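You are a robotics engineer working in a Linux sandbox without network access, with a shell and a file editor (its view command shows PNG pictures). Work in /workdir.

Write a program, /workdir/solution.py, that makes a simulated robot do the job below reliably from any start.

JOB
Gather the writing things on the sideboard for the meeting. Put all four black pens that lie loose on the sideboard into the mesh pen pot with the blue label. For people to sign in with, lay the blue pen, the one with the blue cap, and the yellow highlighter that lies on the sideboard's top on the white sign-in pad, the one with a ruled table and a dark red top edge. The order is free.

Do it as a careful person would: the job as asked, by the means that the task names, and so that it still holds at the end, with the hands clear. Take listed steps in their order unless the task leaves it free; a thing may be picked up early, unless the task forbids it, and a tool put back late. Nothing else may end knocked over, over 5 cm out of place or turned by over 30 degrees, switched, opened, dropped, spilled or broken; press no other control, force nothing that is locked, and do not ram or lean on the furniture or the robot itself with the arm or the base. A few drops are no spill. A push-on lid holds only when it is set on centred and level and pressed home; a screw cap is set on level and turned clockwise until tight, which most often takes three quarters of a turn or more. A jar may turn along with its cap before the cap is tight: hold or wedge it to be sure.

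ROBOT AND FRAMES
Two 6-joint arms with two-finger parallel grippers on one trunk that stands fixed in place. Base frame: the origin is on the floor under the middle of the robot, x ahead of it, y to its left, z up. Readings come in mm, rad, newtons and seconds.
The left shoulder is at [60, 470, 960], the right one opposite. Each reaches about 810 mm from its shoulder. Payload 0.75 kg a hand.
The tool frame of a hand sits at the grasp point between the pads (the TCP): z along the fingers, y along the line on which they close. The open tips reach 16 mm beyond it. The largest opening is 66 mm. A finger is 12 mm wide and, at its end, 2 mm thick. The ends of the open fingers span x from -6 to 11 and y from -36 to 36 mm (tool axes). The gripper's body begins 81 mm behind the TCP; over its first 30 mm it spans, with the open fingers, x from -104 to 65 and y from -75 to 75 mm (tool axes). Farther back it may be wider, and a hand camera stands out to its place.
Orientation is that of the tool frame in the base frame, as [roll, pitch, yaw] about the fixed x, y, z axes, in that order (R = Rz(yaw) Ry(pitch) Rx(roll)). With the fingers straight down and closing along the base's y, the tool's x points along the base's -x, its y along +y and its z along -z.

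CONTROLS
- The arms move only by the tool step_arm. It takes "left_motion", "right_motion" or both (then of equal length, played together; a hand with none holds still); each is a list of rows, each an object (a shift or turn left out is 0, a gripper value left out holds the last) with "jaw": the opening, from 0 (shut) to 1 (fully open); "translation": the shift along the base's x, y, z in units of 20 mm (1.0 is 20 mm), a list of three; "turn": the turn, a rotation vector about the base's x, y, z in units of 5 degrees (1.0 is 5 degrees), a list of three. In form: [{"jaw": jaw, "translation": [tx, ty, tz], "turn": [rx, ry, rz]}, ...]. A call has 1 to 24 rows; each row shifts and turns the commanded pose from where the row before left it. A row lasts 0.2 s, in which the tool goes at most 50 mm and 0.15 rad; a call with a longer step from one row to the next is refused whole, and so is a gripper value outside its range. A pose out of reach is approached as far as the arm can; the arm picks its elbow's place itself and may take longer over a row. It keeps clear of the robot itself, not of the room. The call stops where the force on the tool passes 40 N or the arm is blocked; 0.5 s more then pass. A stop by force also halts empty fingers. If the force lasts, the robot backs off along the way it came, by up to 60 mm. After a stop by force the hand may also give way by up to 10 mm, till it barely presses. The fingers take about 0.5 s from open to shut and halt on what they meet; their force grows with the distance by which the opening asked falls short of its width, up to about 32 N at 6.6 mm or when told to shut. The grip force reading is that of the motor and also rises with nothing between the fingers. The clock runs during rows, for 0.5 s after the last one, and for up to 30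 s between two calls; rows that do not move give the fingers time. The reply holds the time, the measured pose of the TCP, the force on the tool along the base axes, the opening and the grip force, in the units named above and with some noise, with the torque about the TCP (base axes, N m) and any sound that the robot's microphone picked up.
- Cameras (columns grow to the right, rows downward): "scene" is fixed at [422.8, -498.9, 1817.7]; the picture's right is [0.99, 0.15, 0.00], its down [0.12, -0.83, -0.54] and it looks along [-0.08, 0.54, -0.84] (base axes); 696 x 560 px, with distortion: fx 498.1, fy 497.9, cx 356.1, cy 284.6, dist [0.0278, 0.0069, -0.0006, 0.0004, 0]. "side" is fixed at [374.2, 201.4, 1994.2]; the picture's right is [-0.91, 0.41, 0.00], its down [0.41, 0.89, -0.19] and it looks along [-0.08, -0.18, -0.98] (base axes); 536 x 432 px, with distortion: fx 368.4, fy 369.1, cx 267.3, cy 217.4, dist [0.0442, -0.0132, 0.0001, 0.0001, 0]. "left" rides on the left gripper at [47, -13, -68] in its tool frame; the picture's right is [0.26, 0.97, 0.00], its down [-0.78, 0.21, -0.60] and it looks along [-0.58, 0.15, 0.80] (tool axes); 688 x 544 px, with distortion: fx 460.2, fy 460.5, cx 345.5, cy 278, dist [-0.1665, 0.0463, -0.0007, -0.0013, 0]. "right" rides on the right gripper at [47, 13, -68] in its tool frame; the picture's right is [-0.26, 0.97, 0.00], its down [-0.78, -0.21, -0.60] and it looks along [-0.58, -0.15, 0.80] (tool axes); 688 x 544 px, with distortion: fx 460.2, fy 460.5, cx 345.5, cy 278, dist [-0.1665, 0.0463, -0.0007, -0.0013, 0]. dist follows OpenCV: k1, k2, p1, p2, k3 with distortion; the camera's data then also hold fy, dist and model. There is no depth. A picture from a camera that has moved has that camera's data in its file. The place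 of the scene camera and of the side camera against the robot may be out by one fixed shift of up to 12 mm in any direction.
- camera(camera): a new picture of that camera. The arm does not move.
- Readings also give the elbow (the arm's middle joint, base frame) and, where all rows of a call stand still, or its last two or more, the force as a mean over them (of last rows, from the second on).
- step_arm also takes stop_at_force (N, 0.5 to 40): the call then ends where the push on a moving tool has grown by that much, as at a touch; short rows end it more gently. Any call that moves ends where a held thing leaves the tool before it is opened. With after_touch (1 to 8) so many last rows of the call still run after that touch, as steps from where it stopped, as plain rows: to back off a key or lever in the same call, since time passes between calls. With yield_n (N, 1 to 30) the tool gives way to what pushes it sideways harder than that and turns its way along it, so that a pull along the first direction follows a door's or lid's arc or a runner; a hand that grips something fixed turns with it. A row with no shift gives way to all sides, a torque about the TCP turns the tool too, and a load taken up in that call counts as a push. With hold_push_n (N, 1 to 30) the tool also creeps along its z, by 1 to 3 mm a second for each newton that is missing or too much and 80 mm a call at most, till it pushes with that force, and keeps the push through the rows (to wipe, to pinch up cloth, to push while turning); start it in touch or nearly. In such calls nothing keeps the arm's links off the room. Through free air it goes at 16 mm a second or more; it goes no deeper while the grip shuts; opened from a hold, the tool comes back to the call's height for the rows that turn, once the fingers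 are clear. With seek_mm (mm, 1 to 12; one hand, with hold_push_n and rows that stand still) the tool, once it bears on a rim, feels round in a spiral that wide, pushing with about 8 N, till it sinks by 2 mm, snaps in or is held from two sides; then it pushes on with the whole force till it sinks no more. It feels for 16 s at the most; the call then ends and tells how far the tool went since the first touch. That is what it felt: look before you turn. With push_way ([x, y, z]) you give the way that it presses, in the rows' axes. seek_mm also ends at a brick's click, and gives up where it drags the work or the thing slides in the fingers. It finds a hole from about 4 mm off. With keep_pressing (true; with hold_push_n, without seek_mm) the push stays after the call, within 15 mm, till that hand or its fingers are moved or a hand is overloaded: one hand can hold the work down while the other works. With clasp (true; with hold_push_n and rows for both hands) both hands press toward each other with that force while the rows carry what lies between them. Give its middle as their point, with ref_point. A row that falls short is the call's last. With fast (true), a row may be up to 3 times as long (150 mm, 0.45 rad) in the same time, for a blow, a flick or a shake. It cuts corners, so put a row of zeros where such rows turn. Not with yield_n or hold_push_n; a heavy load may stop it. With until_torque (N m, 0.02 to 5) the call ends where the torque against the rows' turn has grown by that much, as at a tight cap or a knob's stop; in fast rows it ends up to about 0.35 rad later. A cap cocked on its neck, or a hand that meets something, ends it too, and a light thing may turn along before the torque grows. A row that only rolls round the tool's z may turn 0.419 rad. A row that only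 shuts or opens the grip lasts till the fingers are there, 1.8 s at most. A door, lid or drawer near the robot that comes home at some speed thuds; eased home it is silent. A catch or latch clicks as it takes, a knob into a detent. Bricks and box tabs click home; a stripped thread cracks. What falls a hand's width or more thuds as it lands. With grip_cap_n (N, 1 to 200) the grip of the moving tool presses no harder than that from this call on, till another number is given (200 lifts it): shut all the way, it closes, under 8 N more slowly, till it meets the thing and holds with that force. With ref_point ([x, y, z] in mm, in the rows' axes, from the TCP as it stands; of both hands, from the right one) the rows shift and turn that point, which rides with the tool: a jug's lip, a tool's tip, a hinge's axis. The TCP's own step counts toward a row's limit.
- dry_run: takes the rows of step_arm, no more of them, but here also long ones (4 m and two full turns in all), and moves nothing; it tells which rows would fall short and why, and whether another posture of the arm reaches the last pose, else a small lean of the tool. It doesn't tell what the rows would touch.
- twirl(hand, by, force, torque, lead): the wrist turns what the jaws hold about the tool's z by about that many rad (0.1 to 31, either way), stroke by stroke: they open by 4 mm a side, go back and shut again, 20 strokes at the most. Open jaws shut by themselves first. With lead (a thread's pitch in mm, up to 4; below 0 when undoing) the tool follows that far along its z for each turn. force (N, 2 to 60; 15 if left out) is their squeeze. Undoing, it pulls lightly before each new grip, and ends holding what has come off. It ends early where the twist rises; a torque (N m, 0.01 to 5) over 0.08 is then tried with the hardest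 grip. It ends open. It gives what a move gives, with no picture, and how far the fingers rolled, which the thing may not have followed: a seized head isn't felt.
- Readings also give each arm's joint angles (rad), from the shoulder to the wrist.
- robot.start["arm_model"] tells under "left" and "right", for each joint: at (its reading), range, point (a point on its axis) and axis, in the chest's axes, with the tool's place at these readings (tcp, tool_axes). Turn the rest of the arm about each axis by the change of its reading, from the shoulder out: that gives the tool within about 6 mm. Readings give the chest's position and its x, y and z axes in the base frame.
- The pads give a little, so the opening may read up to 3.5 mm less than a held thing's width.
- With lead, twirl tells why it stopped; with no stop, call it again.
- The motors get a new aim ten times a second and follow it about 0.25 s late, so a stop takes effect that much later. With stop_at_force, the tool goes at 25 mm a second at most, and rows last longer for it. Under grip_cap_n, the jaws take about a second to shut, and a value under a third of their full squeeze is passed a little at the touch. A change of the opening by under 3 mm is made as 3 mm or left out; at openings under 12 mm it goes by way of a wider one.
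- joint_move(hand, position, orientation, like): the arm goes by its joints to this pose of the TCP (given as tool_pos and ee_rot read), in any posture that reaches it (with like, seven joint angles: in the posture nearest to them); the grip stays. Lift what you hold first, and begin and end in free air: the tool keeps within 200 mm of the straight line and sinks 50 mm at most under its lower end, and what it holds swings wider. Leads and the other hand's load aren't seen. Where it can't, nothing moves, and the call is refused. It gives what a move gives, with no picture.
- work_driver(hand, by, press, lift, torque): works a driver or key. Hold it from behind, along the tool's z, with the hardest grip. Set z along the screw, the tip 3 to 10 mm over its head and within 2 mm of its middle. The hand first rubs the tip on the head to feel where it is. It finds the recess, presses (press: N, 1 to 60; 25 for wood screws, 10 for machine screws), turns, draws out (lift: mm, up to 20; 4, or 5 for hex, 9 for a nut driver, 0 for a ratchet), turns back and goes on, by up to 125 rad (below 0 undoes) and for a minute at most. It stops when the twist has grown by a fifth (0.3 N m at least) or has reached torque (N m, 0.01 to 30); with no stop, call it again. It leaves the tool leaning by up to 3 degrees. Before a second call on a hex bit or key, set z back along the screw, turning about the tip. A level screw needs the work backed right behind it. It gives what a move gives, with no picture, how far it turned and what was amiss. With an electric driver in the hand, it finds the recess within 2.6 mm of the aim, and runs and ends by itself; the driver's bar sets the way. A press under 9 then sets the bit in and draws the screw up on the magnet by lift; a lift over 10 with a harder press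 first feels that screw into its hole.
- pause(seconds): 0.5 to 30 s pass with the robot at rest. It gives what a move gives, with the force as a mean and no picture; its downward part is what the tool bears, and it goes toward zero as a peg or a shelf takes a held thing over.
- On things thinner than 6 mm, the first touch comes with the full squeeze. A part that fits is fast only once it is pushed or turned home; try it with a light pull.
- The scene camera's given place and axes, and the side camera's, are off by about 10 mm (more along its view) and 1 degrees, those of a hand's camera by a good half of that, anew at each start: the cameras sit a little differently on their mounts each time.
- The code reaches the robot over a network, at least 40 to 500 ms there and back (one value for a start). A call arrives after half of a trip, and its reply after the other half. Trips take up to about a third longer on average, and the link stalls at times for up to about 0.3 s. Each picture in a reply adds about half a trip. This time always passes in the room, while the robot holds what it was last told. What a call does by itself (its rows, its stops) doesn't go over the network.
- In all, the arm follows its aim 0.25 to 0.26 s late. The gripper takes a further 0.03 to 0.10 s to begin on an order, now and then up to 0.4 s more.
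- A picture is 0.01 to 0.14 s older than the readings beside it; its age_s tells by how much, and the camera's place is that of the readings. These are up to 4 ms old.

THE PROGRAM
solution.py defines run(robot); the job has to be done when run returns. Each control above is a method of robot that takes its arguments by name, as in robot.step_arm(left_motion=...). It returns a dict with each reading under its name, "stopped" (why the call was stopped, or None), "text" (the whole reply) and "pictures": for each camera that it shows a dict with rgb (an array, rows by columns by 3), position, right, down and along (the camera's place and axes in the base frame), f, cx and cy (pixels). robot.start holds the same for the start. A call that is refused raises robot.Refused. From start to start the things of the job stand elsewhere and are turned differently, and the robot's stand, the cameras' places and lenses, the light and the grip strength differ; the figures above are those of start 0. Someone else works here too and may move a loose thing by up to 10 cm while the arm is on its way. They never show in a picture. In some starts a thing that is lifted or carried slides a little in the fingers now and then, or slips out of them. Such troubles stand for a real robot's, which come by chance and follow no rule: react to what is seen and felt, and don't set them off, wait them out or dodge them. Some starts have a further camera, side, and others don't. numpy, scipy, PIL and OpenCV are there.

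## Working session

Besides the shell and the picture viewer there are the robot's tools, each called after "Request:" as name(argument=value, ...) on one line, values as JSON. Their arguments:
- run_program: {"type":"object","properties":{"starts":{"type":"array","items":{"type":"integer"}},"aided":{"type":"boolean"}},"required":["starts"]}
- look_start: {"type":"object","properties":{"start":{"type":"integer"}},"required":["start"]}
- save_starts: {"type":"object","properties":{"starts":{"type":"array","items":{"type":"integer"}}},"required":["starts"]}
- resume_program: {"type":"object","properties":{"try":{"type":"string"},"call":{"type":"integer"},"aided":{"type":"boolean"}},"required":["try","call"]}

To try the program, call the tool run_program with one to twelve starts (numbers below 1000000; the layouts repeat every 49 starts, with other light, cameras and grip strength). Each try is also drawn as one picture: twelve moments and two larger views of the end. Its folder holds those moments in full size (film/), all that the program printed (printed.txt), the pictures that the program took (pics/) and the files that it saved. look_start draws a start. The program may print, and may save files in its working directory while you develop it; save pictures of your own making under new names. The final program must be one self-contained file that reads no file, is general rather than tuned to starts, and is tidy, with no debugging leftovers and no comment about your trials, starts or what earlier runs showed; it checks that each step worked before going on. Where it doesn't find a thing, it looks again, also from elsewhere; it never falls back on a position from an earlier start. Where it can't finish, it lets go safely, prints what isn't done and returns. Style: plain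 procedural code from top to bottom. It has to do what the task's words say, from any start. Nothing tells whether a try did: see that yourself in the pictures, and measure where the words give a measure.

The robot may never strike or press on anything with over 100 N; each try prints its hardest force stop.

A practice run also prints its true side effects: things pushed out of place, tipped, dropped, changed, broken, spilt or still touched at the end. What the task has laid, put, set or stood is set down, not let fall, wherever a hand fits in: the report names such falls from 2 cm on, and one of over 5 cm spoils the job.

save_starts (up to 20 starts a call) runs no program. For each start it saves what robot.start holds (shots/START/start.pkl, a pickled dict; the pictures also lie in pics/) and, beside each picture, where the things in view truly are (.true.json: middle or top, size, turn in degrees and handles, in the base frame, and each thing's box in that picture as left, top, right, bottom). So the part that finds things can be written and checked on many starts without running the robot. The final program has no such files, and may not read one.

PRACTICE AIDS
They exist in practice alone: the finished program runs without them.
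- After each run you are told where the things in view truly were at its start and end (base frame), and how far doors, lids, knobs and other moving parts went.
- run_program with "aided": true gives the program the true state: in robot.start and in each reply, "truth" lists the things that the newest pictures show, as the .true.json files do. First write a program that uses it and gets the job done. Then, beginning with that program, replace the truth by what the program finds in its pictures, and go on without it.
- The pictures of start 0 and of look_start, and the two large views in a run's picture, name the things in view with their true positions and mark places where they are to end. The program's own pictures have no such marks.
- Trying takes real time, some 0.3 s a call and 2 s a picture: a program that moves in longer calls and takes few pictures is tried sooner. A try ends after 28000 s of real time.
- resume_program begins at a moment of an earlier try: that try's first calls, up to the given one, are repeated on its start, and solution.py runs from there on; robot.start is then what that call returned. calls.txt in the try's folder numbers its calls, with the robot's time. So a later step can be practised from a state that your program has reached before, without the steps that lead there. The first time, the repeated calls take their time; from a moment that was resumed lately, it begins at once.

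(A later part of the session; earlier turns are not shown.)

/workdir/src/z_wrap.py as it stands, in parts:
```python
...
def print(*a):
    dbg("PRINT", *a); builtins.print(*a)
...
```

```bash
cd /workdir; grep -v "   pots\|   move\|   jaw" runs/016_start21/out.txt | cut -c1-330
```

```text
[0 t0] true pad [510.0, -21.0, 904.0]
[0 t0]       TRUE gel pen [ -30 -205    5] y88 t90; blue-labelled  [-107 -321   49] y-117 t0; gel pen [ -41 -190    5] y90 t90; gel pen [ -61 -166    5] y90 t90; gel pen [ -47 -154    5] y91 t90; gel pen [-113  118    5] y-90 t90; sign-in pad [0 0 4] y-90 t0; highlighter [-119  418    8] y-90 t90; highlighter ca [-167  418    9]
[3 t0]       TRUE digital timer [ 10 641   9] y-90 t0
[10 t13]       TRUE chair sign [  67 -330  114] y-90 t0; big pump bottl [  47 -581  260] y-90 t0
[17 t26] CALIBRATED left None 7 [ -0.01  -0.     0.     0.04   0.03  -0.02 -11.15  21.7   -0.76   0.49   1.22   0.25  -7.87  -3.34  -2.49  -0.     0.01   0.  ]
[18 t26]       TRUE observer sign [  67 -330   98] y-90 t0; staff sign [  67 -330   83] y-90 t0
[19 t30]       TRUE gel pen [ 137 -133   63] y-92 t34
[32 t51] CALIBRATED right None 7 [  0.01   0.     0.    -0.05   0.03   0.06 -14.35  20.26   1.41   2.4    2.23   3.94  -1.38   1.13  -3.67  -0.     0.     0.01]
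[33 t51]       TRUE speaker sign [  67 -330   67] y-90 t0
[35 t61] POTS [array([-108., -320.]), array([ 144., -148.])]
[37 t66]   notice left highl 1.00 [-121.8  419.9    8. ] -0 known 1
[39 t69]   notice left  known 1
[41 t73]   notice left highl 1.00 [-119.8  418.9    8. ] 1|blue  0.95 [-111.   119.8    4.7] 178 known 2
[43 t77]   notice left blue  0.99 [-110.7  119.     4.7] 180 known 2
[46 t87]   notice right blue  0.99 [-112.5  117.3    4.7] -180 known 2
[48 t90]   notice right black 0.93 [ -41.1 -190.8    4.7] 0|black 0.90 [ -60.9 -167.     4.7] 1|black 0.82 [ -47.  -155.5    4.7] 0|black 0.62 [ -30.1 -205.6    4.7] -2 known 6
[48 t90] PLAN ('right', 'black 0.62 [ -30.1 -205.6    4.7] -2', 'pad', 'black 0.62 [-31.5 -84.   12.7] 0', 0.6, 70, array([ 0.,  8., -7.]))
[48 t90] FAULT move black 0.62 [ -30.1 -205.6    4.7] -2 -> black 0.62 [-119.8 -217.9    4.7] -2
[50 t96]   notice right black 0.88 [ -60.7 -167.9    4.7] 1|black 0.87 [ -40.3 -191.5    4.7] 0|black 0.86 [ -46.4 -156.2    4.7] 1|black 0.47 [ -29.6 -206.3    4.7] -2 known 6
[52 t98]       TRUE minute taker s [  67 -330   51] y-90 t0
[57 t106]       TRUE gel pen [ -28 -249    5] y-85 t90
[57 t106]    ! stopped in row 7 (right hand): the held thing left the tool; the commanded pose is now the measured one []
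[57 t108] PRINT Trying again, as the right arm was stopped in row 7 (right hand): the held thing left the tool; the commanded pose is now the measured one.
[59 t110]   notice right black 0.90 [ -40.6 -190.2    4.7] 1|black 0.89 [ -60.4 -167.     4.7] 1|black 0.81 [ -46.4 -155.5    4.7] 0 known 5
[61 t113]   notice right black 0.81 [ -28.1 -251.6    4.7] 6|black 0.73 [ -40.8 -191.5    4.7] 0 known 6
[61 t113] PLAN ('right', 'black 0.81 [ -28.1 -251.6    4.7] 6', 'pad', 'black 0.81 [-73.6 -51.3  12.7] 30', -0.91, 70, array([  0.,   8., -30.]))
[65 t124]   notice right black 0.70 [ -27.7 -251.     4.7] 6 known 6
[74 t134]       TRUE gel pen [ -29 -250   29] y-86 t89
[75 t135]       TRUE gel pen [ -30 -250   43] y-87 t89
[76 t136]       TRUE gel pen [-74 -51  41] y-62 t89; black pen pot [ 143 -148   49] y-90 t0
[77 t139]       TRUE gel pen [-75 -51  24] y-61 t90
[79 t142]       TRUE gel pen [-74 -52  13] y-62 t89
[83 t149]   notice right black 0.59 [-75.6 -48.9  12.7] 31 known 6
[83 t149] PLAN ('right', 'black 0.59 [-75.6 -48.9  12.7] 31', 'pot', 'black 0.59 [ -98.4 -310.1   85.3] 165', 0.95, 24, array([ 0., 35.,  0.]))
[84 t149]       TRUE pink tape roll [-109 -250 -160] y-90 t0
[85 t152]   notice right black 0.54 [-73.6 -51.3  12.7] 29 known 6
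[93 t160]       TRUE gel pen [-74 -54  38] y-63 t89
[94 t163]       TRUE gel pen [ -89 -307  201] y142 t165
[96 t169]   seen grip True [ 1.5  0.  -1.5  0.   0.   0. ]
[97 t169]       TRUE gel pen [ -93 -307  149] y142 t165
[98 t171]       TRUE gel pen [ -96 -308  108] y142 t165
[99 t172]       TRUE gel pen [ -97 -307   88] y142 t165
[101 t174]       TRUE gel pen [ -98 -331   70] y-86 t143
[102 t177] PLAN ('right', 'black 0.89 [ -60.4 -167.     4.7] 1', 'pot', 'black 0.89 [-108.2 -333.7   85.3] 150', 0.76, 24, array([ 0., 25.,  0.]))
[105 t184]       TRUE pink binding c [-109 -307 -159] y-94 t0
[106 t186]   notice right black 0.90 [ -60.9 -167.8    4.7] 1|black 0.88 [ -47.4 -156.1    4.7] 0|black 0.76 [ -40.9 -190.9    4.7] 0 known 5
[114 t195]       TRUE gel pen [ -62 -167   30] y92 t90
[115 t197]       TRUE gel pen [ -63 -165  184] y92 t90
[116 t199]       TRUE gel pen [ -95 -314  251] y-124 t159
[117 t204]       TRUE gel pen [-100 -336  258] y-117 t165
[118 t206]       TRUE gel pen [-100 -335  199] y-118 t165
[119 t207]   seen grip True [ 1.5 -0.  -1.5  0.   0.   0. ]
[120 t207]       TRUE gel pen [-103 -333  145] y-118 t165
[121 t209]       TRUE gel pen [ -96 -328   69] y-92 t142; gel pen [-106 -330  105] y-118 t165
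[122 t210]       TRUE gel pen [-108 -330   86] y-117 t165
[124 t212]       TRUE gel pen [ -95 -341   75] y-91 t151
[125 t215] PLAN ('right', 'black 0.88 [ -47.4 -156.1    4.7] 0', 'pot', 'black 0.88 [-102.2 -323.4   85.3] 150', 0.9, 24, array([ 0., 35.,  0.]))
[125 t215] FAULT move black 0.88 [ -47.4 -156.1    4.7] 0 -> black 0.88 [ -69.4 -212.7    4.7] 0
[129 t223]   notice right black 0.77 [ -49.4 -153.5    4.7] 0|black 0.75 [ -43.3 -189.5    4.7] 1 known 4
[136 t232]       TRUE gel pen [ -49 -153   30] y90 t90
[137 t234]       TRUE gel pen [ -49 -154   46] y90 t90
[138 t235]       TRUE gel pen [ -68 -211   47] y91 t90
[139 t237]       TRUE gel pen [ -66 -211   35] y91 t90
[140 t238]       TRUE gel pen [ -66 -211   24] y91 t90
[141 t239]       TRUE gel pen [ -65 -210   15] y91 t91
[142 t240]       TRUE gel pen [ -66 -211    5] y90 t90
[152 t264]   notice right black 0.85 [ -40.6 -190.7    4.7] 0|black 0.54 [ -65.5 -211.7    4.7] 0 known 4
[154 t266]   notice right black 0.91 [ -40.4 -189.8    4.7] 1|black 0.85 [ -65.4 -210.9    4.7] 0 known 4
[154 t266] PRINT Trying again, as the black pen isn't where it was.
[154 t266] PLAN ('right', 'black 0.85 [ -65.4 -210.9    4.7] 0', 'pad', 'black 0.85 [-91.5 -84.   12.7] 0', 0.06, 108, array([  0.,   8., -13.]))
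[156 t270]   notice right black 0.95 [ -41.  -191.2    4.7] 0|black 0.88 [ -65.9 -212.4    4.7] 0 known 4
[165 t280]       TRUE gel pen [ -65 -211   31] y91 t90
[166 t282]       TRUE gel pen [ -65 -211   45] y91 t90
[167 t283]       TRUE gel pen [-92 -84  45] y90 t90
[168 t285]       TRUE gel pen [-92 -85  41] y90 t90
[169 t286]       TRUE gel pen [-91 -83  34] y90 t90
[170 t288]       TRUE gel pen [-91 -83  22] y90 t90
[171 t289]       TRUE gel pen [-90 -83  16] y90 t90
[172 t290]       TRUE gel pen [-90 -83  13] y90 t90
[175 t294]   notice right black 0.80 [-90.6 -83.5  12.7] 0 known 4
[175 t294] PLAN ('right', 'black 0.80 [-90.6 -83.5  12.7] 0', 'pot', 'black 0.80 [-102.2 -323.4   85.3] 150', 0.9, 24, array([ 0., 35.,  0.]))
[177 t297]   notice right black 0.93 [-90.1 -83.5  12.7] 0 known 4
[185 t306]       TRUE gel pen [-89 -81  38] y90 t90
[186 t308]       TRUE gel pen [-90 -83  86] y90 t90
[188 t309]       TRUE gel pen [-88 -80 105] y90 t89
[190 t309] FAULT pivot 4.558296661155704 2.6 9.7 24.5 8.6
[191 t309]       TRUE gel pen [-89 -85 163] y90 t90
[192 t316]       TRUE gel pen [ -86 -301  232] y-126 t162
[193 t322]       TRUE gel pen [ -93 -325  238] y-118 t165
[194 t323]       TRUE gel pen [ -93 -324  200] y-118 t165
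[195 t324]   seen grip True [ 0. -0. -3.  0.  0.  0.]
[196 t324]       TRUE gel pen [ -96 -323  147] y-118 t165
[197 t326]       TRUE gel pen [ -92 -328   70] y-93 t143; blue-labelled  [-104 -323   49] y-117 t0; gel pen [ -99 -321  107] y-118 t165
[198 t328]       TRUE gel pen [-108 -337   70] y-104 t143; gel pen [-118 -341   73] y-5 t147; gel pen [-105 -319   89] y-109 t157
[200 t329]       TRUE gel pen [ -89 -313   59] y178 t145
[201 t332] PLAN ('right', 'black 0.95 [ -41.  -191.2    4.7] 0', 'pot', 'black 0.95 [-103.3 -324.7   85.3] 135', 0.52, 17, array([  0.,  35., -13.]))
[205 t341]   notice right black 0.77 [ -40.6 -190.9    4.7] 0 known 3
[214 t350]       TRUE gel pen [ -40 -188   30] y90 t89
[215 t352]       TRUE gel pen [ -40 -190  185] y90 t89
[216 t354]       TRUE gel pen [ -95 -327  257] y-136 t164
[218 t361]       TRUE gel pen [ -95 -328  199] y-135 t165
[219 t362]   seen grip True [ 1.5  0.  -4.5  0.   0.   0. ]
[220 t362]       TRUE gel pen [ -97 -326  146] y-135 t165
[221 t364]       TRUE gel pen [-105 -342   73] y-106 t148
[222 t366]       TRUE gel pen [ -98 -346   76] y-98 t152; gel pen [-101 -321   87] y-136 t164; gel pen [-112 -342   72] y-7 t146
[225 t370] PLAN ('left', 'highl 1.00 [-119.8  418.9    8. ] 1', 'pad', 'highl 1.00 [ 0. 12. 16.] -30', 0.78, 62, array([ 0., 30.,  0.]))
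[230 t382]   notice left highl 1.00 [-120.6  420.4    8. ] 0 known 2
[235 t388]       TRUE eraser [ -66  521 -143] y-70 t0
[237 t391]       TRUE highlighter [-120  417   33] y-90 t90; highlighter ca [-168  417   33] y-90 t90
[239 t394]       TRUE highlighter [-22 295  70] y-99 t90; highlighter ca [-70 303  70] y-99 t90
[239 t396] FAULT slip at [-25.9 297.3  79.3] 0.3430802034026832
[240 t396]       TRUE highlighter [-22 295  19] y-99 t90; highlighter ca [-70 303  19] y-99 t90
[243 t403] PRINT Trying again, as the highlighter isn't in the fingers.
[245 t407]   notice left  known 1
[247 t410]   notice left  known 1
[249 t414]   notice left highl 1.00 [-18.7 301.2   8. ] -10|blue  0.94 [-111.1  119.7    4.7] 178 known 2
[249 t414] PLAN ('left', 'highl 1.00 [-18.7 301.2   8. ] -10', 'pad', 'highl 1.00 [ 0. 12. 16.] -30', 0.8, 62, array([ 0., 30.,  0.]))
[251 t418]   notice left highl 1.00 [ -7.2 297.2   8. ] -9 known 2
[256 t424]       TRUE highlighter [-19 294  19] y-100 t89
[257 t425]       TRUE highlighter [-19 297  19] y-98 t89
[258 t427]       TRUE highlighter [-20 298  40] y-98 t89
[259 t429]       TRUE highlighter [-13  20  41] y-119 t87; highlighter ca [-55  44  43] y-119 t87
[260 t432]       TRUE highlighter [-13  19  31] y-119 t88; highlighter ca [-55  42  33] y-119 t88
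[261 t433]       TRUE highlighter [-13  19  23] y-118 t88; highlighter ca [-55  42  25] y-118 t88
[262 t434]       TRUE highlighter [-12  18  16] y-119 t90; highlighter ca [-53  42  17] y-119 t89
[266 t441]   notice left highl 1.00 [-10.4  17.8  16. ] -29 known 2
[266 t441] PLAN ('left', 'blue  0.94 [-111.1  119.7    4.7] 178', 'pad', 'blue  0.94 [-19.4 -27.2  12.7] 150', 0.65, 70, array([180.,  38.,   0.]))
[268 t444]   notice left blue  1.02 [-111.   118.8    4.7] 180 known 2
[275 t453]       TRUE gel pen [-113  119   28] y-90 t90
[276 t455]       TRUE gel pen [-113  119   42] y-90 t90
[277 t456]       TRUE gel pen [-21 -26  44] y-120 t90
[278 t458]       TRUE gel pen [-22 -25  37] y-120 t90
[279 t459]       TRUE gel pen [-21 -25  27] y-120 t89
[280 t460]       TRUE gel pen [-21 -26  20] y-120 t90
[281 t462]       TRUE gel pen [-21 -26  13] y-120 t90
[285 t468]   notice left highl 1.00 [-9.7 17.9 16. ] -29|blue  1.08 [-16.4 -24.3  12.7] 150 known 2
[285 t468] PLAN None
[288 t477]   notice right  known 2
[291 t487]   notice left highl 1.00 [-10.7  19.7  16. ] -29|blue  1.03 [-15.4 -23.3  12.7] 150 known 2
[291 t487] PLAN None
[292 t493] PRINT The job is done.
```

```bash
cd /workdir; cat runs/016_start21/printed.txt; sed -n '/^\[18[4-9] /p;/^\[19[0-9] /p;/^\[20[0-2] /p' runs/016_start21/out.txt | cut -c1-260; python - <<'E'
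import pickle,numpy as np
L=pickle.load(open('runs/016_start21/log.pkl','rb'))
for k in list(range(193,203))+[224,288,291]:
    t=L[k].get('truth') or []
    print(k,L[k]['call'],[(x['name'],np.round(np.array(x['centre'])-(510,-21,900)).astype(int).tolist(),x.get('tilt')) for x in t if 'pen' in x['name'] and abs(x['centre'][1]+345)<70], [l for l in L[k]['text'].split('\n') if 'sound' in l or 'click' in l])
E
```

```text
Trying again, as the right arm was stopped in row 7 (right hand): the held thing left the tool; the commanded pose is now the measured one.
Trying again, as the black pen isn't where it was.
Trying again, as the highlighter isn't in the fingers.
The job is done.
[184 t306]    jaw right 0 8.6 25.0
[185 t306]       TRUE gel pen [-89 -81  38] y90 t90
[185 t308]    move right [-136.2  -82.8   49.4] err [0.2 0.2 0.7] dq [ 0  1 -5  3  5 -3] F [ 0 -1 -9] open 8.6
[186 t308]       TRUE gel pen [-90 -83  86] y90 t90
[186 t309]    move right [-136.   -82.6   97.2] err [-0.7 -1.3  0.5] dq [ 0 -6  7 -3 -2  2] F [  0  -2 -11] open 8.6
[188 t309]       TRUE gel pen [-88 -80 105] y90 t89
[190 t309] FAULT pivot 4.558296661155704 2.6 9.7 24.5 8.6
[191 t309]       TRUE gel pen [-89 -85 163] y90 t90
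[191 t316]    move right [-136.6  -84.   176.5] err [ 1.5 -1.9 -0.4] dq [-5 -5 10 -1 -9  1] F [ 0 -2 -9] open 8.6
[192 t316]       TRUE gel pen [ -86 -301  232] y-126 t162
[193 t322]       TRUE gel pen [ -93 -325  238] y-118 t165
[193 t323]    move right [ -93.1 -328.6  286. ] err [ 0.1  0.7 -0.1] dq [-1 -2  1  6 -5 -2] F [10  8  7] open 8.6
[194 t323]       TRUE gel pen [ -93 -324  200] y-118 t165
[194 t324]    move right [ -93.1 -328.6  247. ] err [-0.8  1.3  0.8] dq [ 1  1 -7  7  6 -4] F [12  9  9] open 8.6
[195 t324]    pots left 0.55 [(array([-108., -320.]), True), (array([ 144., -148.]), True)]
[195 t324]   seen grip True [ 0. -0. -3.  0.  0.  0.]
[196 t324]       TRUE gel pen [ -96 -323  147] y-118 t165
[196 t326]    move right [ -97.  -326.3  194. ] err [0.4 0.1 0.2] dq [ -4  -2  -1   8  -5 -10] F [12  9  7] open 8.6
[197 t326]       TRUE gel pen [ -92 -328   70] y-93 t143; blue-labelled  [-104 -323   49] y-117 t0; gel pen [ -99 -321  107] y-118 t165
[197 t328]    move right [-100.  -324.6  154. ] err [0.6 0.8 0.1] dq [ 0  5 -7  3  5  1] F [2 1 8] open 8.6
[198 t328]       TRUE gel pen [-108 -337   70] y-104 t143; gel pen [-118 -341   73] y-5 t147; gel pen [-105 -319   89] y-109 t157
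[198 t329]    move right [-101.5 -323.7  134. ] err [-0.2 -1.1  0.2] dq [ 0 -1  2 -4  3  1] F [1 1 6] open 8.3
[199 t329]    pots left 0.55 [(array([-108., -320.]), True), (array([ 144., -148.]), True)]
[200 t329]       TRUE gel pen [ -89 -313   59] y178 t145
[200 t331]    jaw right 30 30.2 0.1
[201 t332]    move right [-118.9 -314.8  186.4] err [ 0.5  0.4 -0.2] dq [-2  3 -4  4  0 -6] F [ 1 -1 -9] open 30.2
[201 t332] PLAN ('right', 'black 0.95 [ -41.  -191.2    4.7] 0', 'pot', 'black 0.95 [-103.3 -324.7   85.3] 135', 0.52, 17, array([  0.,  35., -13.]))
193 step_arm [('gel pen', [-95, -327, 70], 143), ('blue-labelled pen pot', [-106, -321, 49], 0), ('gel pen', [-95, -341, 75], 151), ('gel pen', [-93, -325, 238], 165), ('pen cap', [-122, -326, 21], 151), ('pen cap', [-126, -304, 20], 143)] []
194 step_arm [('gel pen', [-95, -327, 70], 143), ('blue-labelled pen pot', [-106, -321, 49], 0), ('gel pen', [-95, -341, 75], 151), ('gel pen', [-93, -324, 200], 165), ('pen cap', [-122, -326, 21], 151), ('pen cap', [-126, -304, 20], 143)] []
195 camera [('gel pen', [-95, -327, 70], 143), ('blue-labelled pen pot', [-106, -321, 49], 0), ('gel pen', [-95, -341, 75], 151), ('gel pen', [-93, -324, 200], 165), ('pen cap', [-122, -326, 21], 151), ('pen cap', [-126, -304, 20], 143)] []
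196 step_arm [('gel pen', [-95, -327, 70], 143), ('blue-labelled pen pot', [-106, -321, 49], 0), ('gel pen', [-95, -341, 75], 151), ('gel pen', [-96, -323, 147], 165), ('pen cap', [-122, -326, 21], 151), ('pen cap', [-126, -304, 20], 143)] []
197 step_arm [('gel pen', [-92, -328, 70], 143), ('blue-labelled pen pot', [-104, -323, 49], 0), ('gel pen', [-93, -343, 75], 151), ('gel pen', [-99, -321, 107], 165), ('pen cap', [-120, -327, 21], 151), ('pen cap', [-123, -306, 20], 143)] []
198 step_arm [('gel pen', [-108, -337, 70], 143), ('blue-labelled pen pot', [-104, -322, 49], 0), ('gel pen', [-118, -341, 73], 147), ('gel pen', [-105, -319, 89], 157), ('pen cap', [-118, -301, 20], 143), ('pen cap', [-128, -310, 20], 147)] []
199 camera [('gel pen', [-108, -337, 70], 143), ('blue-labelled pen pot', [-104, -322, 49], 0), ('gel pen', [-118, -341, 73], 148), ('gel pen', [-105, -319, 89], 157), ('pen cap', [-118, -301, 20], 143), ('pen cap', [-128, -310, 20], 147)] []
200 step_arm [('gel pen', [-108, -337, 70], 144), ('blue-labelled pen pot', [-104, -322, 49], 0), ('gel pen', [-117, -341, 73], 148), ('gel pen', [-89, -313, 59], 145), ('pen cap', [-118, -302, 20], 144), ('pen cap', [-128, -310, 20], 147)] []
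201 step_arm [('gel pen', [-108, -337, 70], 144), ('blue-labelled pen pot', [-104, -322, 49], 0), ('gel pen', [-117, -341, 73], 148), ('gel pen', [-89, -313, 59], 145), ('pen cap', [-118, -302, 20], 144), ('pen cap', [-128, -310, 20], 147)] []
202 step_arm [('gel pen', [-108, -337, 70], 144), ('blue-labelled pen pot', [-104, -322, 49], 0), ('gel pen', [-117, -341, 73], 148), ('gel pen', [-89, -313, 59], 145), ('pen cap', [-118, -302, 20], 144), ('pen cap', [-128, -310, 20], 147)] []
224 step_arm [('gel pen', [-98, -346, 76], 152), ('blue-labelled pen pot', [-104, -322, 49], 0), ('gel pen', [-93, -330, 70], 143), ('gel pen', [-112, -342, 72], 146), ('gel pen', [-89, -313, 59], 145), ('pen cap', [-113, -320, 21], 152), ('pen cap', [-118, -301, 21], 143), ('pen cap', [-127, -312, 20], 146)] []
288 camera [('gel pen', [-98, -346, 76], 152), ('blue-labelled pen pot', [-104, -322, 49], 0), ('gel pen', [-93, -330, 70], 143), ('gel pen', [-112, -342, 72], 146), ('gel pen', [-89, -313, 59], 145), ('pen cap', [-118, -301, 21], 143), ('pen cap', [-127, -312, 20], 146), ('pen cap', [-113, -320, 21], 152)] []
291 camera [('gel pen', [-98, -346, 76], 152), ('blue-labelled pen pot', [-104, -322, 49], 0), ('gel pen', [-93, -330, 70], 143), ('gel pen', [-112, -342, 72], 146), ('gel pen', [-89, -313, 59], 145), ('pen cap', [-118, -301, 21], 143), ('pen cap', [-127, -312, 20], 146), ('pen cap', [-113, -320, 21], 152)] []
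```

View /workdir/runs/016_start21/film.png

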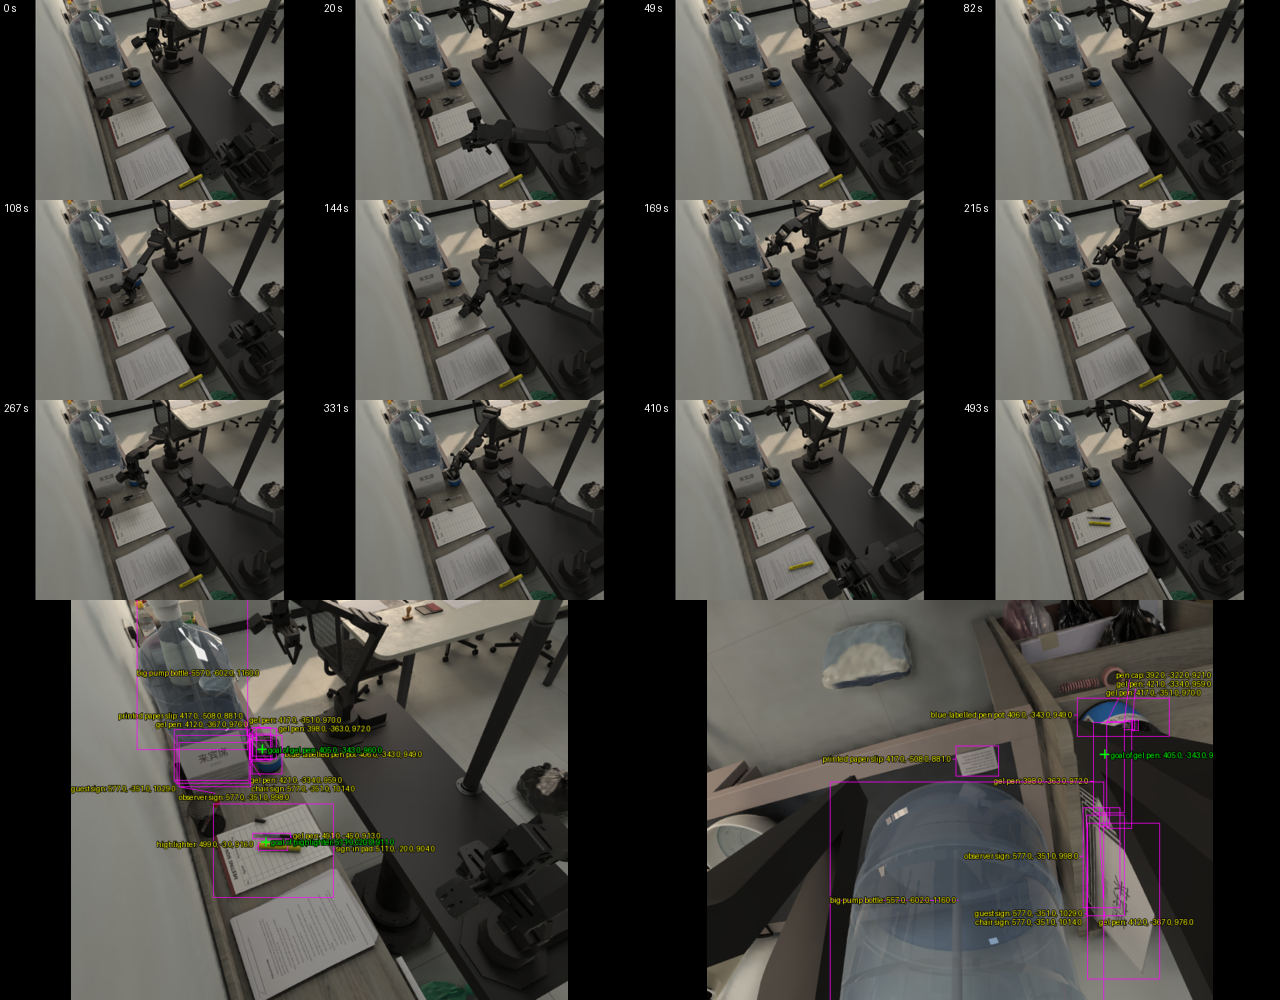

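```bash
cd /workdir; python - <<'E'
import pickle,numpy as np
L=pickle.load(open('runs/016_start21/log.pkl','rb'))
for k in list(range(163,194)):
    t=L[k].get('truth') or []
    print(k,L[k]['call'],L[k].get('kw',{}).get('fast'),[(x['name'][:7],np.round(np.array(x['centre'])-(510,-21,900)).astype(int).tolist(),x.get('tilt')) for x in t if x['name'] in('gel pen','pen cap') and -140<x['centre'][1]<-40], [l for l in L[k]['text'].split('\n') if 'sound' in l or 'click' in l])
E
```

```text
163 step_arm None [] []
164 step_arm None [] []
165 step_arm None [] []
166 step_arm None [] []
167 step_arm None [('gel pen', [-92, -84, 45], 90), ('pen cap', [-22, -84, 42], 109)] []
168 step_arm None [('gel pen', [-92, -85, 41], 90), ('pen cap', [-21, -84, 37], 109)] []
169 step_arm None [('gel pen', [-91, -83, 34], 90), ('pen cap', [-21, -83, 31], 109)] []
170 step_arm None [('gel pen', [-91, -83, 22], 90), ('pen cap', [-20, -83, 19], 109)] []
171 step_arm None [('gel pen', [-90, -83, 16], 90), ('pen cap', [-20, -83, 15], 93)] []
172 step_arm None [('gel pen', [-90, -83, 13], 90), ('pen cap', [-20, -85, 14], 89)] []
173 step_arm None [('gel pen', [-90, -83, 13], 90), ('pen cap', [-20, -85, 14], 89)] []
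174 step_arm None [('gel pen', [-90, -83, 13], 90), ('pen cap', [-20, -85, 14], 89)] []
175 camera None [('gel pen', [-90, -83, 13], 90), ('pen cap', [-20, -85, 14], 89)] []
176 step_arm None [('gel pen', [-90, -83, 13], 90), ('pen cap', [-20, -85, 14], 89)] []
177 camera None [('gel pen', [-90, -83, 13], 90), ('pen cap', [-20, -85, 14], 89)] []
178 camera None [('gel pen', [-90, -83, 13], 90), ('pen cap', [-20, -85, 14], 89)] []
179 step_arm None [('gel pen', [-90, -83, 13], 90), ('pen cap', [-20, -85, 14], 89)] []
180 step_arm None [('gel pen', [-90, -83, 13], 90), ('pen cap', [-20, -85, 14], 89)] []
181 step_arm None [('gel pen', [-90, -83, 13], 90), ('pen cap', [-20, -85, 14], 89)] []
182 step_arm None [('gel pen', [-90, -83, 13], 90), ('pen cap', [-20, -85, 14], 89)] []
183 step_arm None [('gel pen', [-90, -83, 13], 90), ('pen cap', [-20, -85, 14], 89)] []
184 step_arm None [('gel pen', [-89, -81, 13], 90), ('pen cap', [-20, -83, 14], 90)] []
185 step_arm None [('gel pen', [-89, -81, 38], 90), ('pen cap', [-19, -81, 35], 112)] []
186 step_arm None [('gel pen', [-90, -83, 86], 90), ('pen cap', [-18, -82, 81], 118)] []
187 step_arm None [('gel pen', [-91, -82, 87], 90), ('pen cap', [3, -95, 12], 90)] []
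188 step_arm True [('gel pen', [-88, -80, 105], 89), ('pen cap', [3, -95, 12], 90)] []
189 step_arm True [('gel pen', [-87, -80, 106], 89), ('pen cap', [3, -95, 12], 90)] []
190 step_arm None [('gel pen', [-87, -80, 105], 89), ('pen cap', [3, -95, 12], 90)] []
191 step_arm None [('gel pen', [-89, -85, 163], 90), ('pen cap', [3, -95, 12], 90)] []
192 step_arm None [] []
193 step_arm None [] []
```

```bash
cd /workdir; grep -v "   pots\|   move\|   jaw\|TRUE" runs/016_start25/out.txt | cut -c1-230; grep -h "pots left 0.62" runs/016_start*/out.txt | cut -c1-140
```

```text
[0 t0] true pad [560.0, -71.0, 904.0]
[17 t27] CALIBRATED left None 7 [  0.01   0.01  -0.    -0.03   0.02  -0.05   3.66   0.72   1.43   1.23   2.6    2.2    0.8   -3.35 -14.65  -0.01   0.01  -0.01]
[32 t58] CALIBRATED right None 7 [ -0.03  -0.     0.01   0.1   -0.02  -0.    -2.68 -16.56   1.89   1.21   2.64   1.45  -2.25   1.77  10.17  -0.01   0.     0.01]
[35 t67] POTS [array([-100., -302.]), array([ 144., -148.])]
[37 t73]   notice left highl 1.00 [-122.6  422.1    8. ] -0 known 1
[39 t76]   notice left  known 1
[41 t80]   notice left highl 1.00 [-123.5  420.6    8. ] -0|blue  0.94 [-111.7  121.6    4.7] 179 known 2
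[43 t83]   notice left blue  1.01 [-111.7  119.5    4.7] 180 known 2
[46 t94]   notice right  known 2
[48 t97]   notice right black 0.93 [ -39.1 -190.8    4.7] 0|black 0.86 [ -59.1 -166.8    4.7] 1|black 0.82 [ -45.4 -154.9    4.7] 1|black 0.62 [ -28.3 -205.7    4.7] -2 known 6
[48 t97] PLAN ('right', 'black 0.93 [ -39.1 -190.8    4.7] 0', 'pad', 'black 0.93 [-74.5 -84.   12.7] 0', 0.52, 86, array([ 0.,  8., -7.]))
[48 t97] FAULT move black 0.93 [ -39.1 -190.8    4.7] 0 -> black 0.93 [ -40.4 -234.4    4.7] 0
[50 t102]   notice right black 0.85 [ -58.5 -167.1    4.7] 1|black 0.84 [ -38.5 -191.1    4.7] 0|black 0.78 [ -44.6 -155.3    4.7] 1|black 0.45 [ -27.5 -205.9    4.7] -2 known 6
[65 t124] PRINT Trying again, as there is no clear way.
[65 t124] PLAN ('right', 'black 0.45 [ -27.5 -205.9    4.7] -2', 'pad', 'black 0.45 [-74.5 -84.   12.7] 0', 0.25, 86, array([180.,  -8.,   7.]))
[65 t124] FAULT move black 0.45 [ -27.5 -205.9    4.7] -2 -> black 0.45 [ -40.6 -134.7    4.7] -2
[70 t135]   notice right black 0.83 [ -43.5 -234.2    4.7] 1|black 0.80 [ -62.6 -167.2    4.7] 0|black 0.73 [ -31.6 -205.8    4.7] -2|black 0.62 [ -48.9 -155.4    4.7] 0 known 6
[88 t168] PRINT Trying again, as there is no clear way.
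[88 t168] PLAN ('right', 'black 0.45 [ -27.5 -205.9    4.7] -2', 'pad', 'black 0.45 [-56.5 -84.   12.7] 0', 0.19, 98, array([180., -15.,   7.]))
[92 t178]   notice right black 0.79 [ -43.4 -234.     4.7] 1|black 0.78 [ -63.1 -167.4    4.7] 0|black 0.61 [ -48.5 -155.8    4.7] -0 known 6
[94 t180]   notice right black 0.84 [ -43.2 -233.6    4.7] 1|black 0.64 [ -62.4 -166.9    4.7] 0|black 0.59 [ -40.2 -134.9    4.7] -2|black 0.55 [ -49.1 -155.5    4.7] -1 known 6
[94 t180] PRINT Trying again, as the black pen isn't where it was.
[94 t180] PLAN ('right', 'black 0.84 [ -43.2 -233.6    4.7] 1', 'pad', 'black 0.84 [-90.6 -51.2  12.7] 30', -0.61, 86, array([  0.,   8., -20.]))
[97 t189]   notice right black 0.87 [ -39.7 -234.4    4.7] 1 known 6
[115 t213]   notice right black 0.89 [-91.7 -49.5  12.7] 30 known 6
[115 t213] PLAN ('right', 'black 0.89 [-91.7 -49.5  12.7] 30', 'pot', 'black 0.89 [ -93.3 -290.    85.3] 180', 1.0, 24, array([ 0., 35.,  0.]))
[117 t216]   notice right black 0.90 [-92.5 -50.   12.7] 30 known 6
[128 t233]   seen grip True [-1.56  0.    2.44 -0.    1.99  0.  ]
[134 t241] PLAN ('right', 'black 0.59 [ -40.2 -134.9    4.7] -2', 'pot', 'black 0.59 [ -96.6 -315.3   85.3] 165', 0.95, 24, array([ 0., 35.,  0.]))
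[138 t251]   notice right black 0.65 [ -37.7 -135.5    4.7] -3|black 0.52 [ -45.6 -158.1    4.7] -1|black 0.47 [ -59.2 -167.4    4.7] 0 known 5
[151 t272]   seen grip True [ 0.   0.  -1.5  0.   0.   0. ]
[157 t280] PLAN ('right', 'black 0.52 [ -45.6 -158.1    4.7] -1', 'pot', 'black 0.52 [ -93.3 -302.    85.3] 180', 0.82, 17, array([ 0., 35.,  0.]))
[161 t289]   notice right black 0.70 [ -59.4 -167.3    4.7] 0|black 0.67 [ -46.5 -156.1    4.7] -1 known 4
[174 t310]   seen grip True [ 1.74  0.   -3.59  0.   -1.99 -0.  ]
[180 t319] PLAN ('right', 'black 0.70 [ -59.4 -167.3    4.7] 0', 'pot', 'black 0.70 [ -93.5 -303.7   85.3] 165', 0.87, 24, array([ 0., 35., -7.]))
[184 t328]   notice right black 0.75 [ -59.2 -168.2    4.7] 2 known 3
[198 t341] FAULT pivot 3.917873730833942 3.0 9.5 28.5 8.7
[203 t356]   seen grip True [-0.  0. -0.  0.  0.  0.]
[209 t364] PLAN ('left', 'highl 1.00 [-123.5  420.6    8. ] -0', 'pad', 'highl 1.00 [-50.  36.  16.] -30', 0.48, 62, array([ 0., 38.,  7.]))
[213 t376]   notice left highl 1.00 [-121.   421.2    8. ] 0 known 2
[228 t400]   notice left highl 1.00 [-46.8  34.6  16. ] -30 known 2
[228 t400] PLAN ('right', 'blue  1.01 [-111.7  119.5    4.7] 180', 'pad', 'blue  1.01 [  6.5 -36.   12.7] -180', 0.63, 70, array([180.,  38.,   7.]))
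[231 t412]   notice right highl 1.00 [-46.7  35.5  16. ] -30|blue  1.01 [-112.3  119.     4.7] 180 known 2
[249 t437]   notice right blue  1.13 [  7.2 -34.   12.7] -179 known 2
[249 t437] PLAN None
[251 t440]   notice right  known 2
[253 t444]   notice right highl 1.00 [-38.3  28.9  16. ] -25|blue  1.07 [  6.7 -34.   12.7] 180 known 2
[253 t444] PLAN None
[254 t450] PRINT The job is done.
[74 t127]    pots left 0.62 [(array([-104., -324.]), False), (array([ 144., -148.]), True)]
[168 t309]    pots left 0.62 [(array([-104., -324.]), True), (array([ 146., -152.]), True)]
[190 t342]    pots left 0.62 [(array([-104., -324.]), False), (array([ 146., -152.]), True)]
[213 t378]    pots left 0.62 [(array([-104., -324.]), False), (array([ 146., -152.]), True)]
[52 t95]    pots left 0.62 [(array([-102., -300.]), True), (array([ 144., -148.]), True)]
[73 t133]    pots left 0.62 [(array([-102., -300.]), True), (array([ 144., -148.]), True)]
[94 t163]    pots left 0.62 [(array([-102., -300.]), False), (array([ 144., -148.]), True)]
[173 t299]    pots left 0.62 [(array([-102., -300.]), False), (array([ 144., -148.]), True)]
[188 t325]    pots left 0.62 [(array([-102., -300.]), False), (array([ 144., -148.]), True)]
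[217 t368]    pots left 0.62 [(array([-102., -300.]), False), (array([ 144., -148.]), True)]
[241 t406]    pots left 0.62 [(array([-102., -300.]), True), (array([ 146., -150.]), True)]
[263 t435]    pots left 0.62 [(array([-102., -300.]), False), (array([ 146., -150.]), True)]
[66 t124]    pots left 0.62 [(array([-108., -320.]), False), (array([ 144., -148.]), True)]
[86 t152]    pots left 0.62 [(array([-108., -320.]), False), (array([ 144., -148.]), True)]
[107 t186]    pots left 0.62 [(array([-108., -320.]), False), (array([ 144., -148.]), True)]
[157 t270]    pots left 0.62 [(array([-108., -320.]), False), (array([ 144., -148.]), True)]
[178 t297]    pots left 0.62 [(array([-108., -320.]), True), (array([ 144., -148.]), True)]
[206 t341]    pots left 0.62 [(array([-108., -320.]), False), (array([ 144., -148.]), True)]
[98 t189]    pots left 0.62 [(array([-100., -302.]), True), (array([ 144., -148.]), True)]
[118 t216]    pots left 0.62 [(array([-100., -302.]), True), (array([ 144., -148.]), True)]
[139 t251]    pots left 0.62 [(array([-100., -302.]), False), (array([ 144., -148.]), True)]
[162 t289]    pots left 0.62 [(array([-100., -302.]), False), (array([ 144., -148.]), True)]
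[185 t328]    pots left 0.62 [(array([-100., -302.]), True), (array([ 144., -148.]), True)]
```

```bash
cd /workdir; python - <<'E'
import pickle,numpy as np
L=pickle.load(open('runs/016_start21/log.pkl','rb'))
for x in L[0]['truth']:
    if 'pen' in x['name'] or 'high' in x['name']: print(x)
for k in range(155,167):
    r=L[k]
    print(k,r['call'],r.get('right_opening'),r.get('right_finger_force'),[(x['name'][:7],np.round(np.array(x['centre'])-(510,-21,900)).astype(int).tolist(),x.get('tilt')) for x in r.get('truth') or [] if x['name'] in('gel pen','pen cap') and abs(x['centre'][1]+232)<10])
E
grep -h "PLAN" runs/01[1-6]*/out.txt | grep -v None | sed -E "s/.*PLAN \('([a-z]+)', '(.....).*', '(p..)', '.*', ([-0-9.]+), ([0-9]+), array(.*)/\2 \3 \5 \6/" | sort | uniq -c | sort -k2,2 -k4,4n
```

```text
{'name': 'gel pen', 'centre': [480.0, -226.0, 905.0], 'size': [11.0, 10.0, 134.0], 'yaw': 88.0, 'tilt': 90, 'foot_top_z': [900.0, 911.0]}
{'name': 'blue-labelled pen pot', 'centre': [403.0, -342.0, 949.0], 'size': [89.0, 87.0, 98.0], 'yaw': -117.0, 'tilt': 0, 'foot_top_z': [900.0, 998.0]}
{'name': 'gel pen', 'centre': [469.0, -211.0, 905.0], 'size': [11.0, 10.0, 134.0], 'yaw': 90.0, 'tilt': 90, 'foot_top_z': [900.0, 911.0]}
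{'name': 'gel pen', 'centre': [449.0, -187.0, 905.0], 'size': [11.0, 10.0, 134.0], 'yaw': 90.0, 'tilt': 90, 'foot_top_z': [900.0, 911.0]}
{'name': 'gel pen', 'centre': [463.0, -175.0, 905.0], 'size': [11.0, 10.0, 134.0], 'yaw': 91.0, 'tilt': 90, 'foot_top_z': [900.0, 911.0]}
{'name': 'gel pen', 'centre': [397.0, 97.0, 905.0], 'size': [11.0, 10.0, 134.0], 'yaw': -90.0, 'tilt': 90, 'foot_top_z': [900.0, 911.0]}
{'name': 'highlighter', 'centre': [391.0, 397.0, 908.0], 'size': [16.0, 16.0, 109.0], 'yaw': -90.0, 'tilt': 90, 'foot_top_z': [899.0, 918.0]}
{'name': 'highlighter cap', 'centre': [343.0, 397.0, 909.0], 'size': [17.0, 17.0, 39.0], 'yaw': -90.0, 'tilt': 90, 'foot_top_z': [899.0, 918.0]}
{'name': 'pen cap', 'centre': [511.0, -187.0, 906.0], 'size': [11.0, 12.0, 32.0], 'yaw': 90.0, 'tilt': 90, 'foot_top_z': [900.0, 913.0]}
{'name': 'pen cap', 'centre': [614.0, -150.0, 1015.0], 'size': [11.0, 12.0, 32.0], 'yaw': -92.0, 'tilt': 34, 'foot_top_z': [998.0, 1032.0]}
{'name': 'pen cap', 'centre': [525.0, -174.0, 906.0], 'size': [11.0, 12.0, 32.0], 'yaw': 91.0, 'tilt': 90, 'foot_top_z': [900.0, 913.0]}
155 step_arm 65.9 0.1 [('gel pen', [-66, -210, 5], 90), ('pen cap', [-4, -210, 6], 90)]
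156 camera None None [('gel pen', [-66, -210, 5], 90), ('pen cap', [-4, -210, 6], 90)]
157 camera None None [('gel pen', [-66, -210, 5], 90), ('pen cap', [-4, -210, 6], 90)]
158 step_arm 19.1 0.1 [('gel pen', [-66, -210, 5], 90), ('pen cap', [-4, -210, 6], 90)]
159 step_arm 19.1 0.0 [('gel pen', [-66, -210, 5], 90), ('pen cap', [-4, -210, 6], 90)]
160 step_arm 19.1 0.0 [('gel pen', [-66, -210, 5], 90), ('pen cap', [-4, -210, 6], 90)]
161 step_arm 19.1 0.1 [('gel pen', [-66, -210, 5], 90), ('pen cap', [-4, -210, 6], 90)]
162 step_arm 19.1 0.1 [('gel pen', [-66, -210, 5], 90), ('pen cap', [-4, -210, 6], 90)]
163 step_arm 19.1 0.0 [('gel pen', [-66, -210, 5], 90), ('pen cap', [-4, -210, 6], 90)]
164 step_arm 9.4 24.8 [('gel pen', [-66, -211, 5], 90), ('pen cap', [4, -211, 6], 89)]
165 step_arm 9.4 25.2 [('gel pen', [-65, -211, 31], 90), ('pen cap', [5, -210, 28], 108)]
166 step_arm 9.4 24.7 [('gel pen', [-65, -211, 45], 90), ('pen cap', [6, -210, 42], 108)]
      4 black pot 17 ([ 0., 35.,  0.]))
      5 black pot 17 ([ 0., 35., -7.]))
      6 black pot 17 ([  0.,  35., -13.]))
      1 black pot 24 ([  0.,  25., -13.]))
      7 black pot 24 ([ 0., 35., -7.]))
      9 black pot 24 ([  0.,  35., -13.]))
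     12 black pot 24 ([ 0., 25.,  0.]))
     67 black pot 24 ([ 0., 35.,  0.]))
      2 black pad 30 ([ 0., 45., -7.]))
      1 black pad 52 ([  0.,   0., -13.]))
      1 black pad 52 ([  0.,  15., -13.]))
      1 black pad 52 ([ 0., -8., -7.]))
      1 black pad 70 ([  0.,   8., -13.]))
      1 black pad 70 ([  0.,   8., -30.]))
      1 black pad 70 ([  0.,  -8., -13.]))
      1 black pad 70 ([  0.,  22., -13.]))
      1 black pad 70 ([0., 0., 0.]))
      2 black pad 70 ([  0.,   0., -13.]))
      2 black pad 70 ([180.,   8.,   0.]))
      2 black pad 70 ([180.,   8.,   7.]))
      2 black pad 70 ([180.,  15.,   0.]))
      4 black pad 70 ([180.,   0.,   7.]))
      7 black pad 70 ([ 0.,  0., -7.]))
      9 black pad 70 ([ 0.,  8., -7.]))
      1 black pad 86 ([  0.,   8., -20.]))
      1 black pad 86 ([ 0., 15., -7.]))
      1 black pad 86 ([0., 0., 0.]))
      1 black pad 86 ([180.,   0.,   0.]))
      1 black pad 86 ([180.,  -8.,  13.]))
      2 black pad 86 ([180.,   0.,   7.]))
      2 black pad 86 ([180.,   8.,   0.]))
      2 black pad 86 ([180.,  -8.,   7.]))
      7 black pad 86 ([ 0.,  8., -7.]))
      1 black pad 98 ([  0.,   8., -13.]))
      1 black pad 98 ([0., 8., 0.]))
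      1 black pad 98 ([180.,  -8.,   0.]))
      1 black pad 98 ([180.,  -8.,   7.]))
      1 black pad 98 ([180., -15.,   7.]))
      2 black pad 98 ([ 0., 15., -7.]))
      4 black pad 98 ([180.,   0.,   0.]))
      1 black pad 108 ([  0.,   8., -13.]))
      1 black pad 108 ([  0.,  15., -13.]))
      1 black pad 108 ([ 0.,  8., -7.]))
      1 black pad 108 ([ 0., 22.,  0.]))
      1 black pad 108 ([0., 8., 0.]))
      1 black pad 108 ([180., -15.,   0.]))
      1 black pad 108 ([180., -22.,   7.]))
      2 black pad 108 ([ 0., 15.,  0.]))
      4 black pad 108 ([180., -15.,   7.]))
      7 black pad 108 ([ 0., 22., -7.]))
      1 blue  pad 70 ([180.,   8.,   0.]))
      1 blue  pad 70 ([180.,  30.,   0.]))
      1 blue  pad 70 ([180.,  38.,   7.]))
      4 blue  pad 70 ([180.,  15.,   0.]))
      6 blue  pad 70 ([180.,  38.,   0.]))
     13 blue  pad 70 ([180.,  45.,   0.]))
      1 highl pad 49 ([ 0., 38.,  0.]))
      3 highl pad 49 ([ 0., 45.,  0.]))
      1 highl pad 62 ([ 0.,  0., 13.]))
      1 highl pad 62 ([ 0., 22.,  0.]))
      1 highl pad 62 ([ 0., 38.,  0.]))
      3 highl pad 62 ([ 0., 30.,  0.]))
      7 highl pad 62 ([ 0., 45.,  0.]))
     12 highl pad 62 ([ 0., 38.,  7.]))
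```

```bash
cd /workdir; sed -n '/^\[5[0-9] /p;/^\[6[0-9] /p' runs/016_start25/out.txt | cut -c1-230
```

```text
[50 t102]    pots right 0.72 [(array([-100., -302.]), True), (array([ 144., -148.]), True)]
[50 t102]   notice right black 0.85 [ -58.5 -167.1    4.7] 1|black 0.84 [ -38.5 -191.1    4.7] 0|black 0.78 [ -44.6 -155.3    4.7] 1|black 0.45 [ -27.5 -205.9    4.7] -2 known 6
[51 t105]    jaw right 16.0616644481819 16.0 0.0
[52 t105]       TRUE minute taker s [  67 -330   51] y-90 t0
[52 t106]    move right [ -18.9 -184.5   48. ] err [-1.2 -2.3  0.3] dq [ -2 -11  19  -1  -8  -3] F [-21 -13  -3] open 16.0
[53 t108]    move right [ -18.9 -184.5   39. ] err [ 0.3 -0.1  0.5] dq [ 0  1 -2 -1  2 -1] F [5 2 7] open 16.0
[54 t109]    move right [ -18.9 -184.5   31. ] err [0.2 1.1 0.6] dq [  2   5 -11   0   8   3] F [4 2 7] open 16.0
[55 t110]    move right [ -18.9 -184.5   16.5] err [-0.1  1.4  2.3] dq [ 3  1 -9 -3  8  0] F [15 13 16] open 15.2
[56 t110]       TRUE gel pen [ -41 -187    5] y91 t90
[56 t111]    jaw right 0 9.1 28.9
[57 t111]       TRUE gel pen [ -41 -187   28] y90 t90
[57 t113]    move right [ -18.7 -182.8   43. ] err [ 0.1  0.1 -1.9] dq [-1  1  4  3 -5  3] F [-2 -2 -9] open 9.1
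[58 t113]       TRUE gel pen [ -41 -188   45] y90 t89
[58 t114]    move right [ -18.7 -182.7   57.7] err [-0.4 -0.5  0.1] dq [ 1 -5  9 -3 -5  2] F [-2 -2 -8] open 9.1
[59 t114]       TRUE gel pen [ -44 -233   42] y90 t90
[59 t116]    move right [ -20.8 -229.4   57.6] err [-1.7  0.1 -2.8] dq [  2  -5  17   0 -11   9] F [24 14  2] open 9.1
[60 t116]       TRUE gel pen [ -43 -233   32] y91 t90
[60 t117]    move right [ -20.8 -229.4   46. ] err [-0.3 -0.2 -1. ] dq [ -1  -5  11   1 -11   1] F [1 3 6] open 9.1
[61 t117]       TRUE gel pen [ -43 -233   22] y90 t90
[61 t118]    move right [ -20.8 -229.4   35. ] err [-0.3  0.1  0. ] dq [ 0 -2  3  2 -2  4] F [4 2 7] open 9.1
[62 t118]       TRUE gel pen [ -42 -233   13] y91 t90
[62 t120]    move right [ -20.8 -229.4   26. ] err [ 0.6  0.4 -0.3] dq [-1  0 -1  4 -4 -4] F [3 2 7] open 9.1
[63 t120]       TRUE gel pen [ -42 -234    5] y91 t90
[63 t121]    move right [ -20.8 -229.4   17.5] err [ 0.9 -0.6  0.8] dq [-1 -1  0 -2 -2  1] F [1 1 6] open 9.1
[64 t122]    jaw right 17.4 16.3 0.0
[65 t124]    move right [ -19.2 -231.7   64.4] err [ 0.   0.1 -0.4] dq [ 1  1  0 -1  0 -1] F [ 0  0 -9] open 17.1
[65 t124] PRINT Trying again, as there is no clear way.
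[65 t124] PLAN ('right', 'black 0.45 [ -27.5 -205.9    4.7] -2', 'pad', 'black 0.45 [-74.5 -84.   12.7] 0', 0.25, 86, array([180.,  -8.,   7.]))
[65 t124] FAULT move black 0.45 [ -27.5 -205.9    4.7] -2 -> black 0.45 [ -40.6 -134.7    4.7] -2
[66 t127]    move right [ -19.2 -231.7  139.1] err [-1.6 -0.2 -0.8] dq [ 0 -9 18  3 -8 -1] F [-23 -14 -10] open 17.1
[68 t134]    move right [ -11.1 -205.9  137.5] err [1.8 0.4 0.8] dq [-3  3 -8  5 -3  3] F [-13  -5  -3] open 66.1
[69 t135]    move right [ -11.1 -205.9  101.9] err [ 1.  -0.8  0.7] dq [-3  2 -6  2  2 -5] F [29 14  6] open 66.1
```

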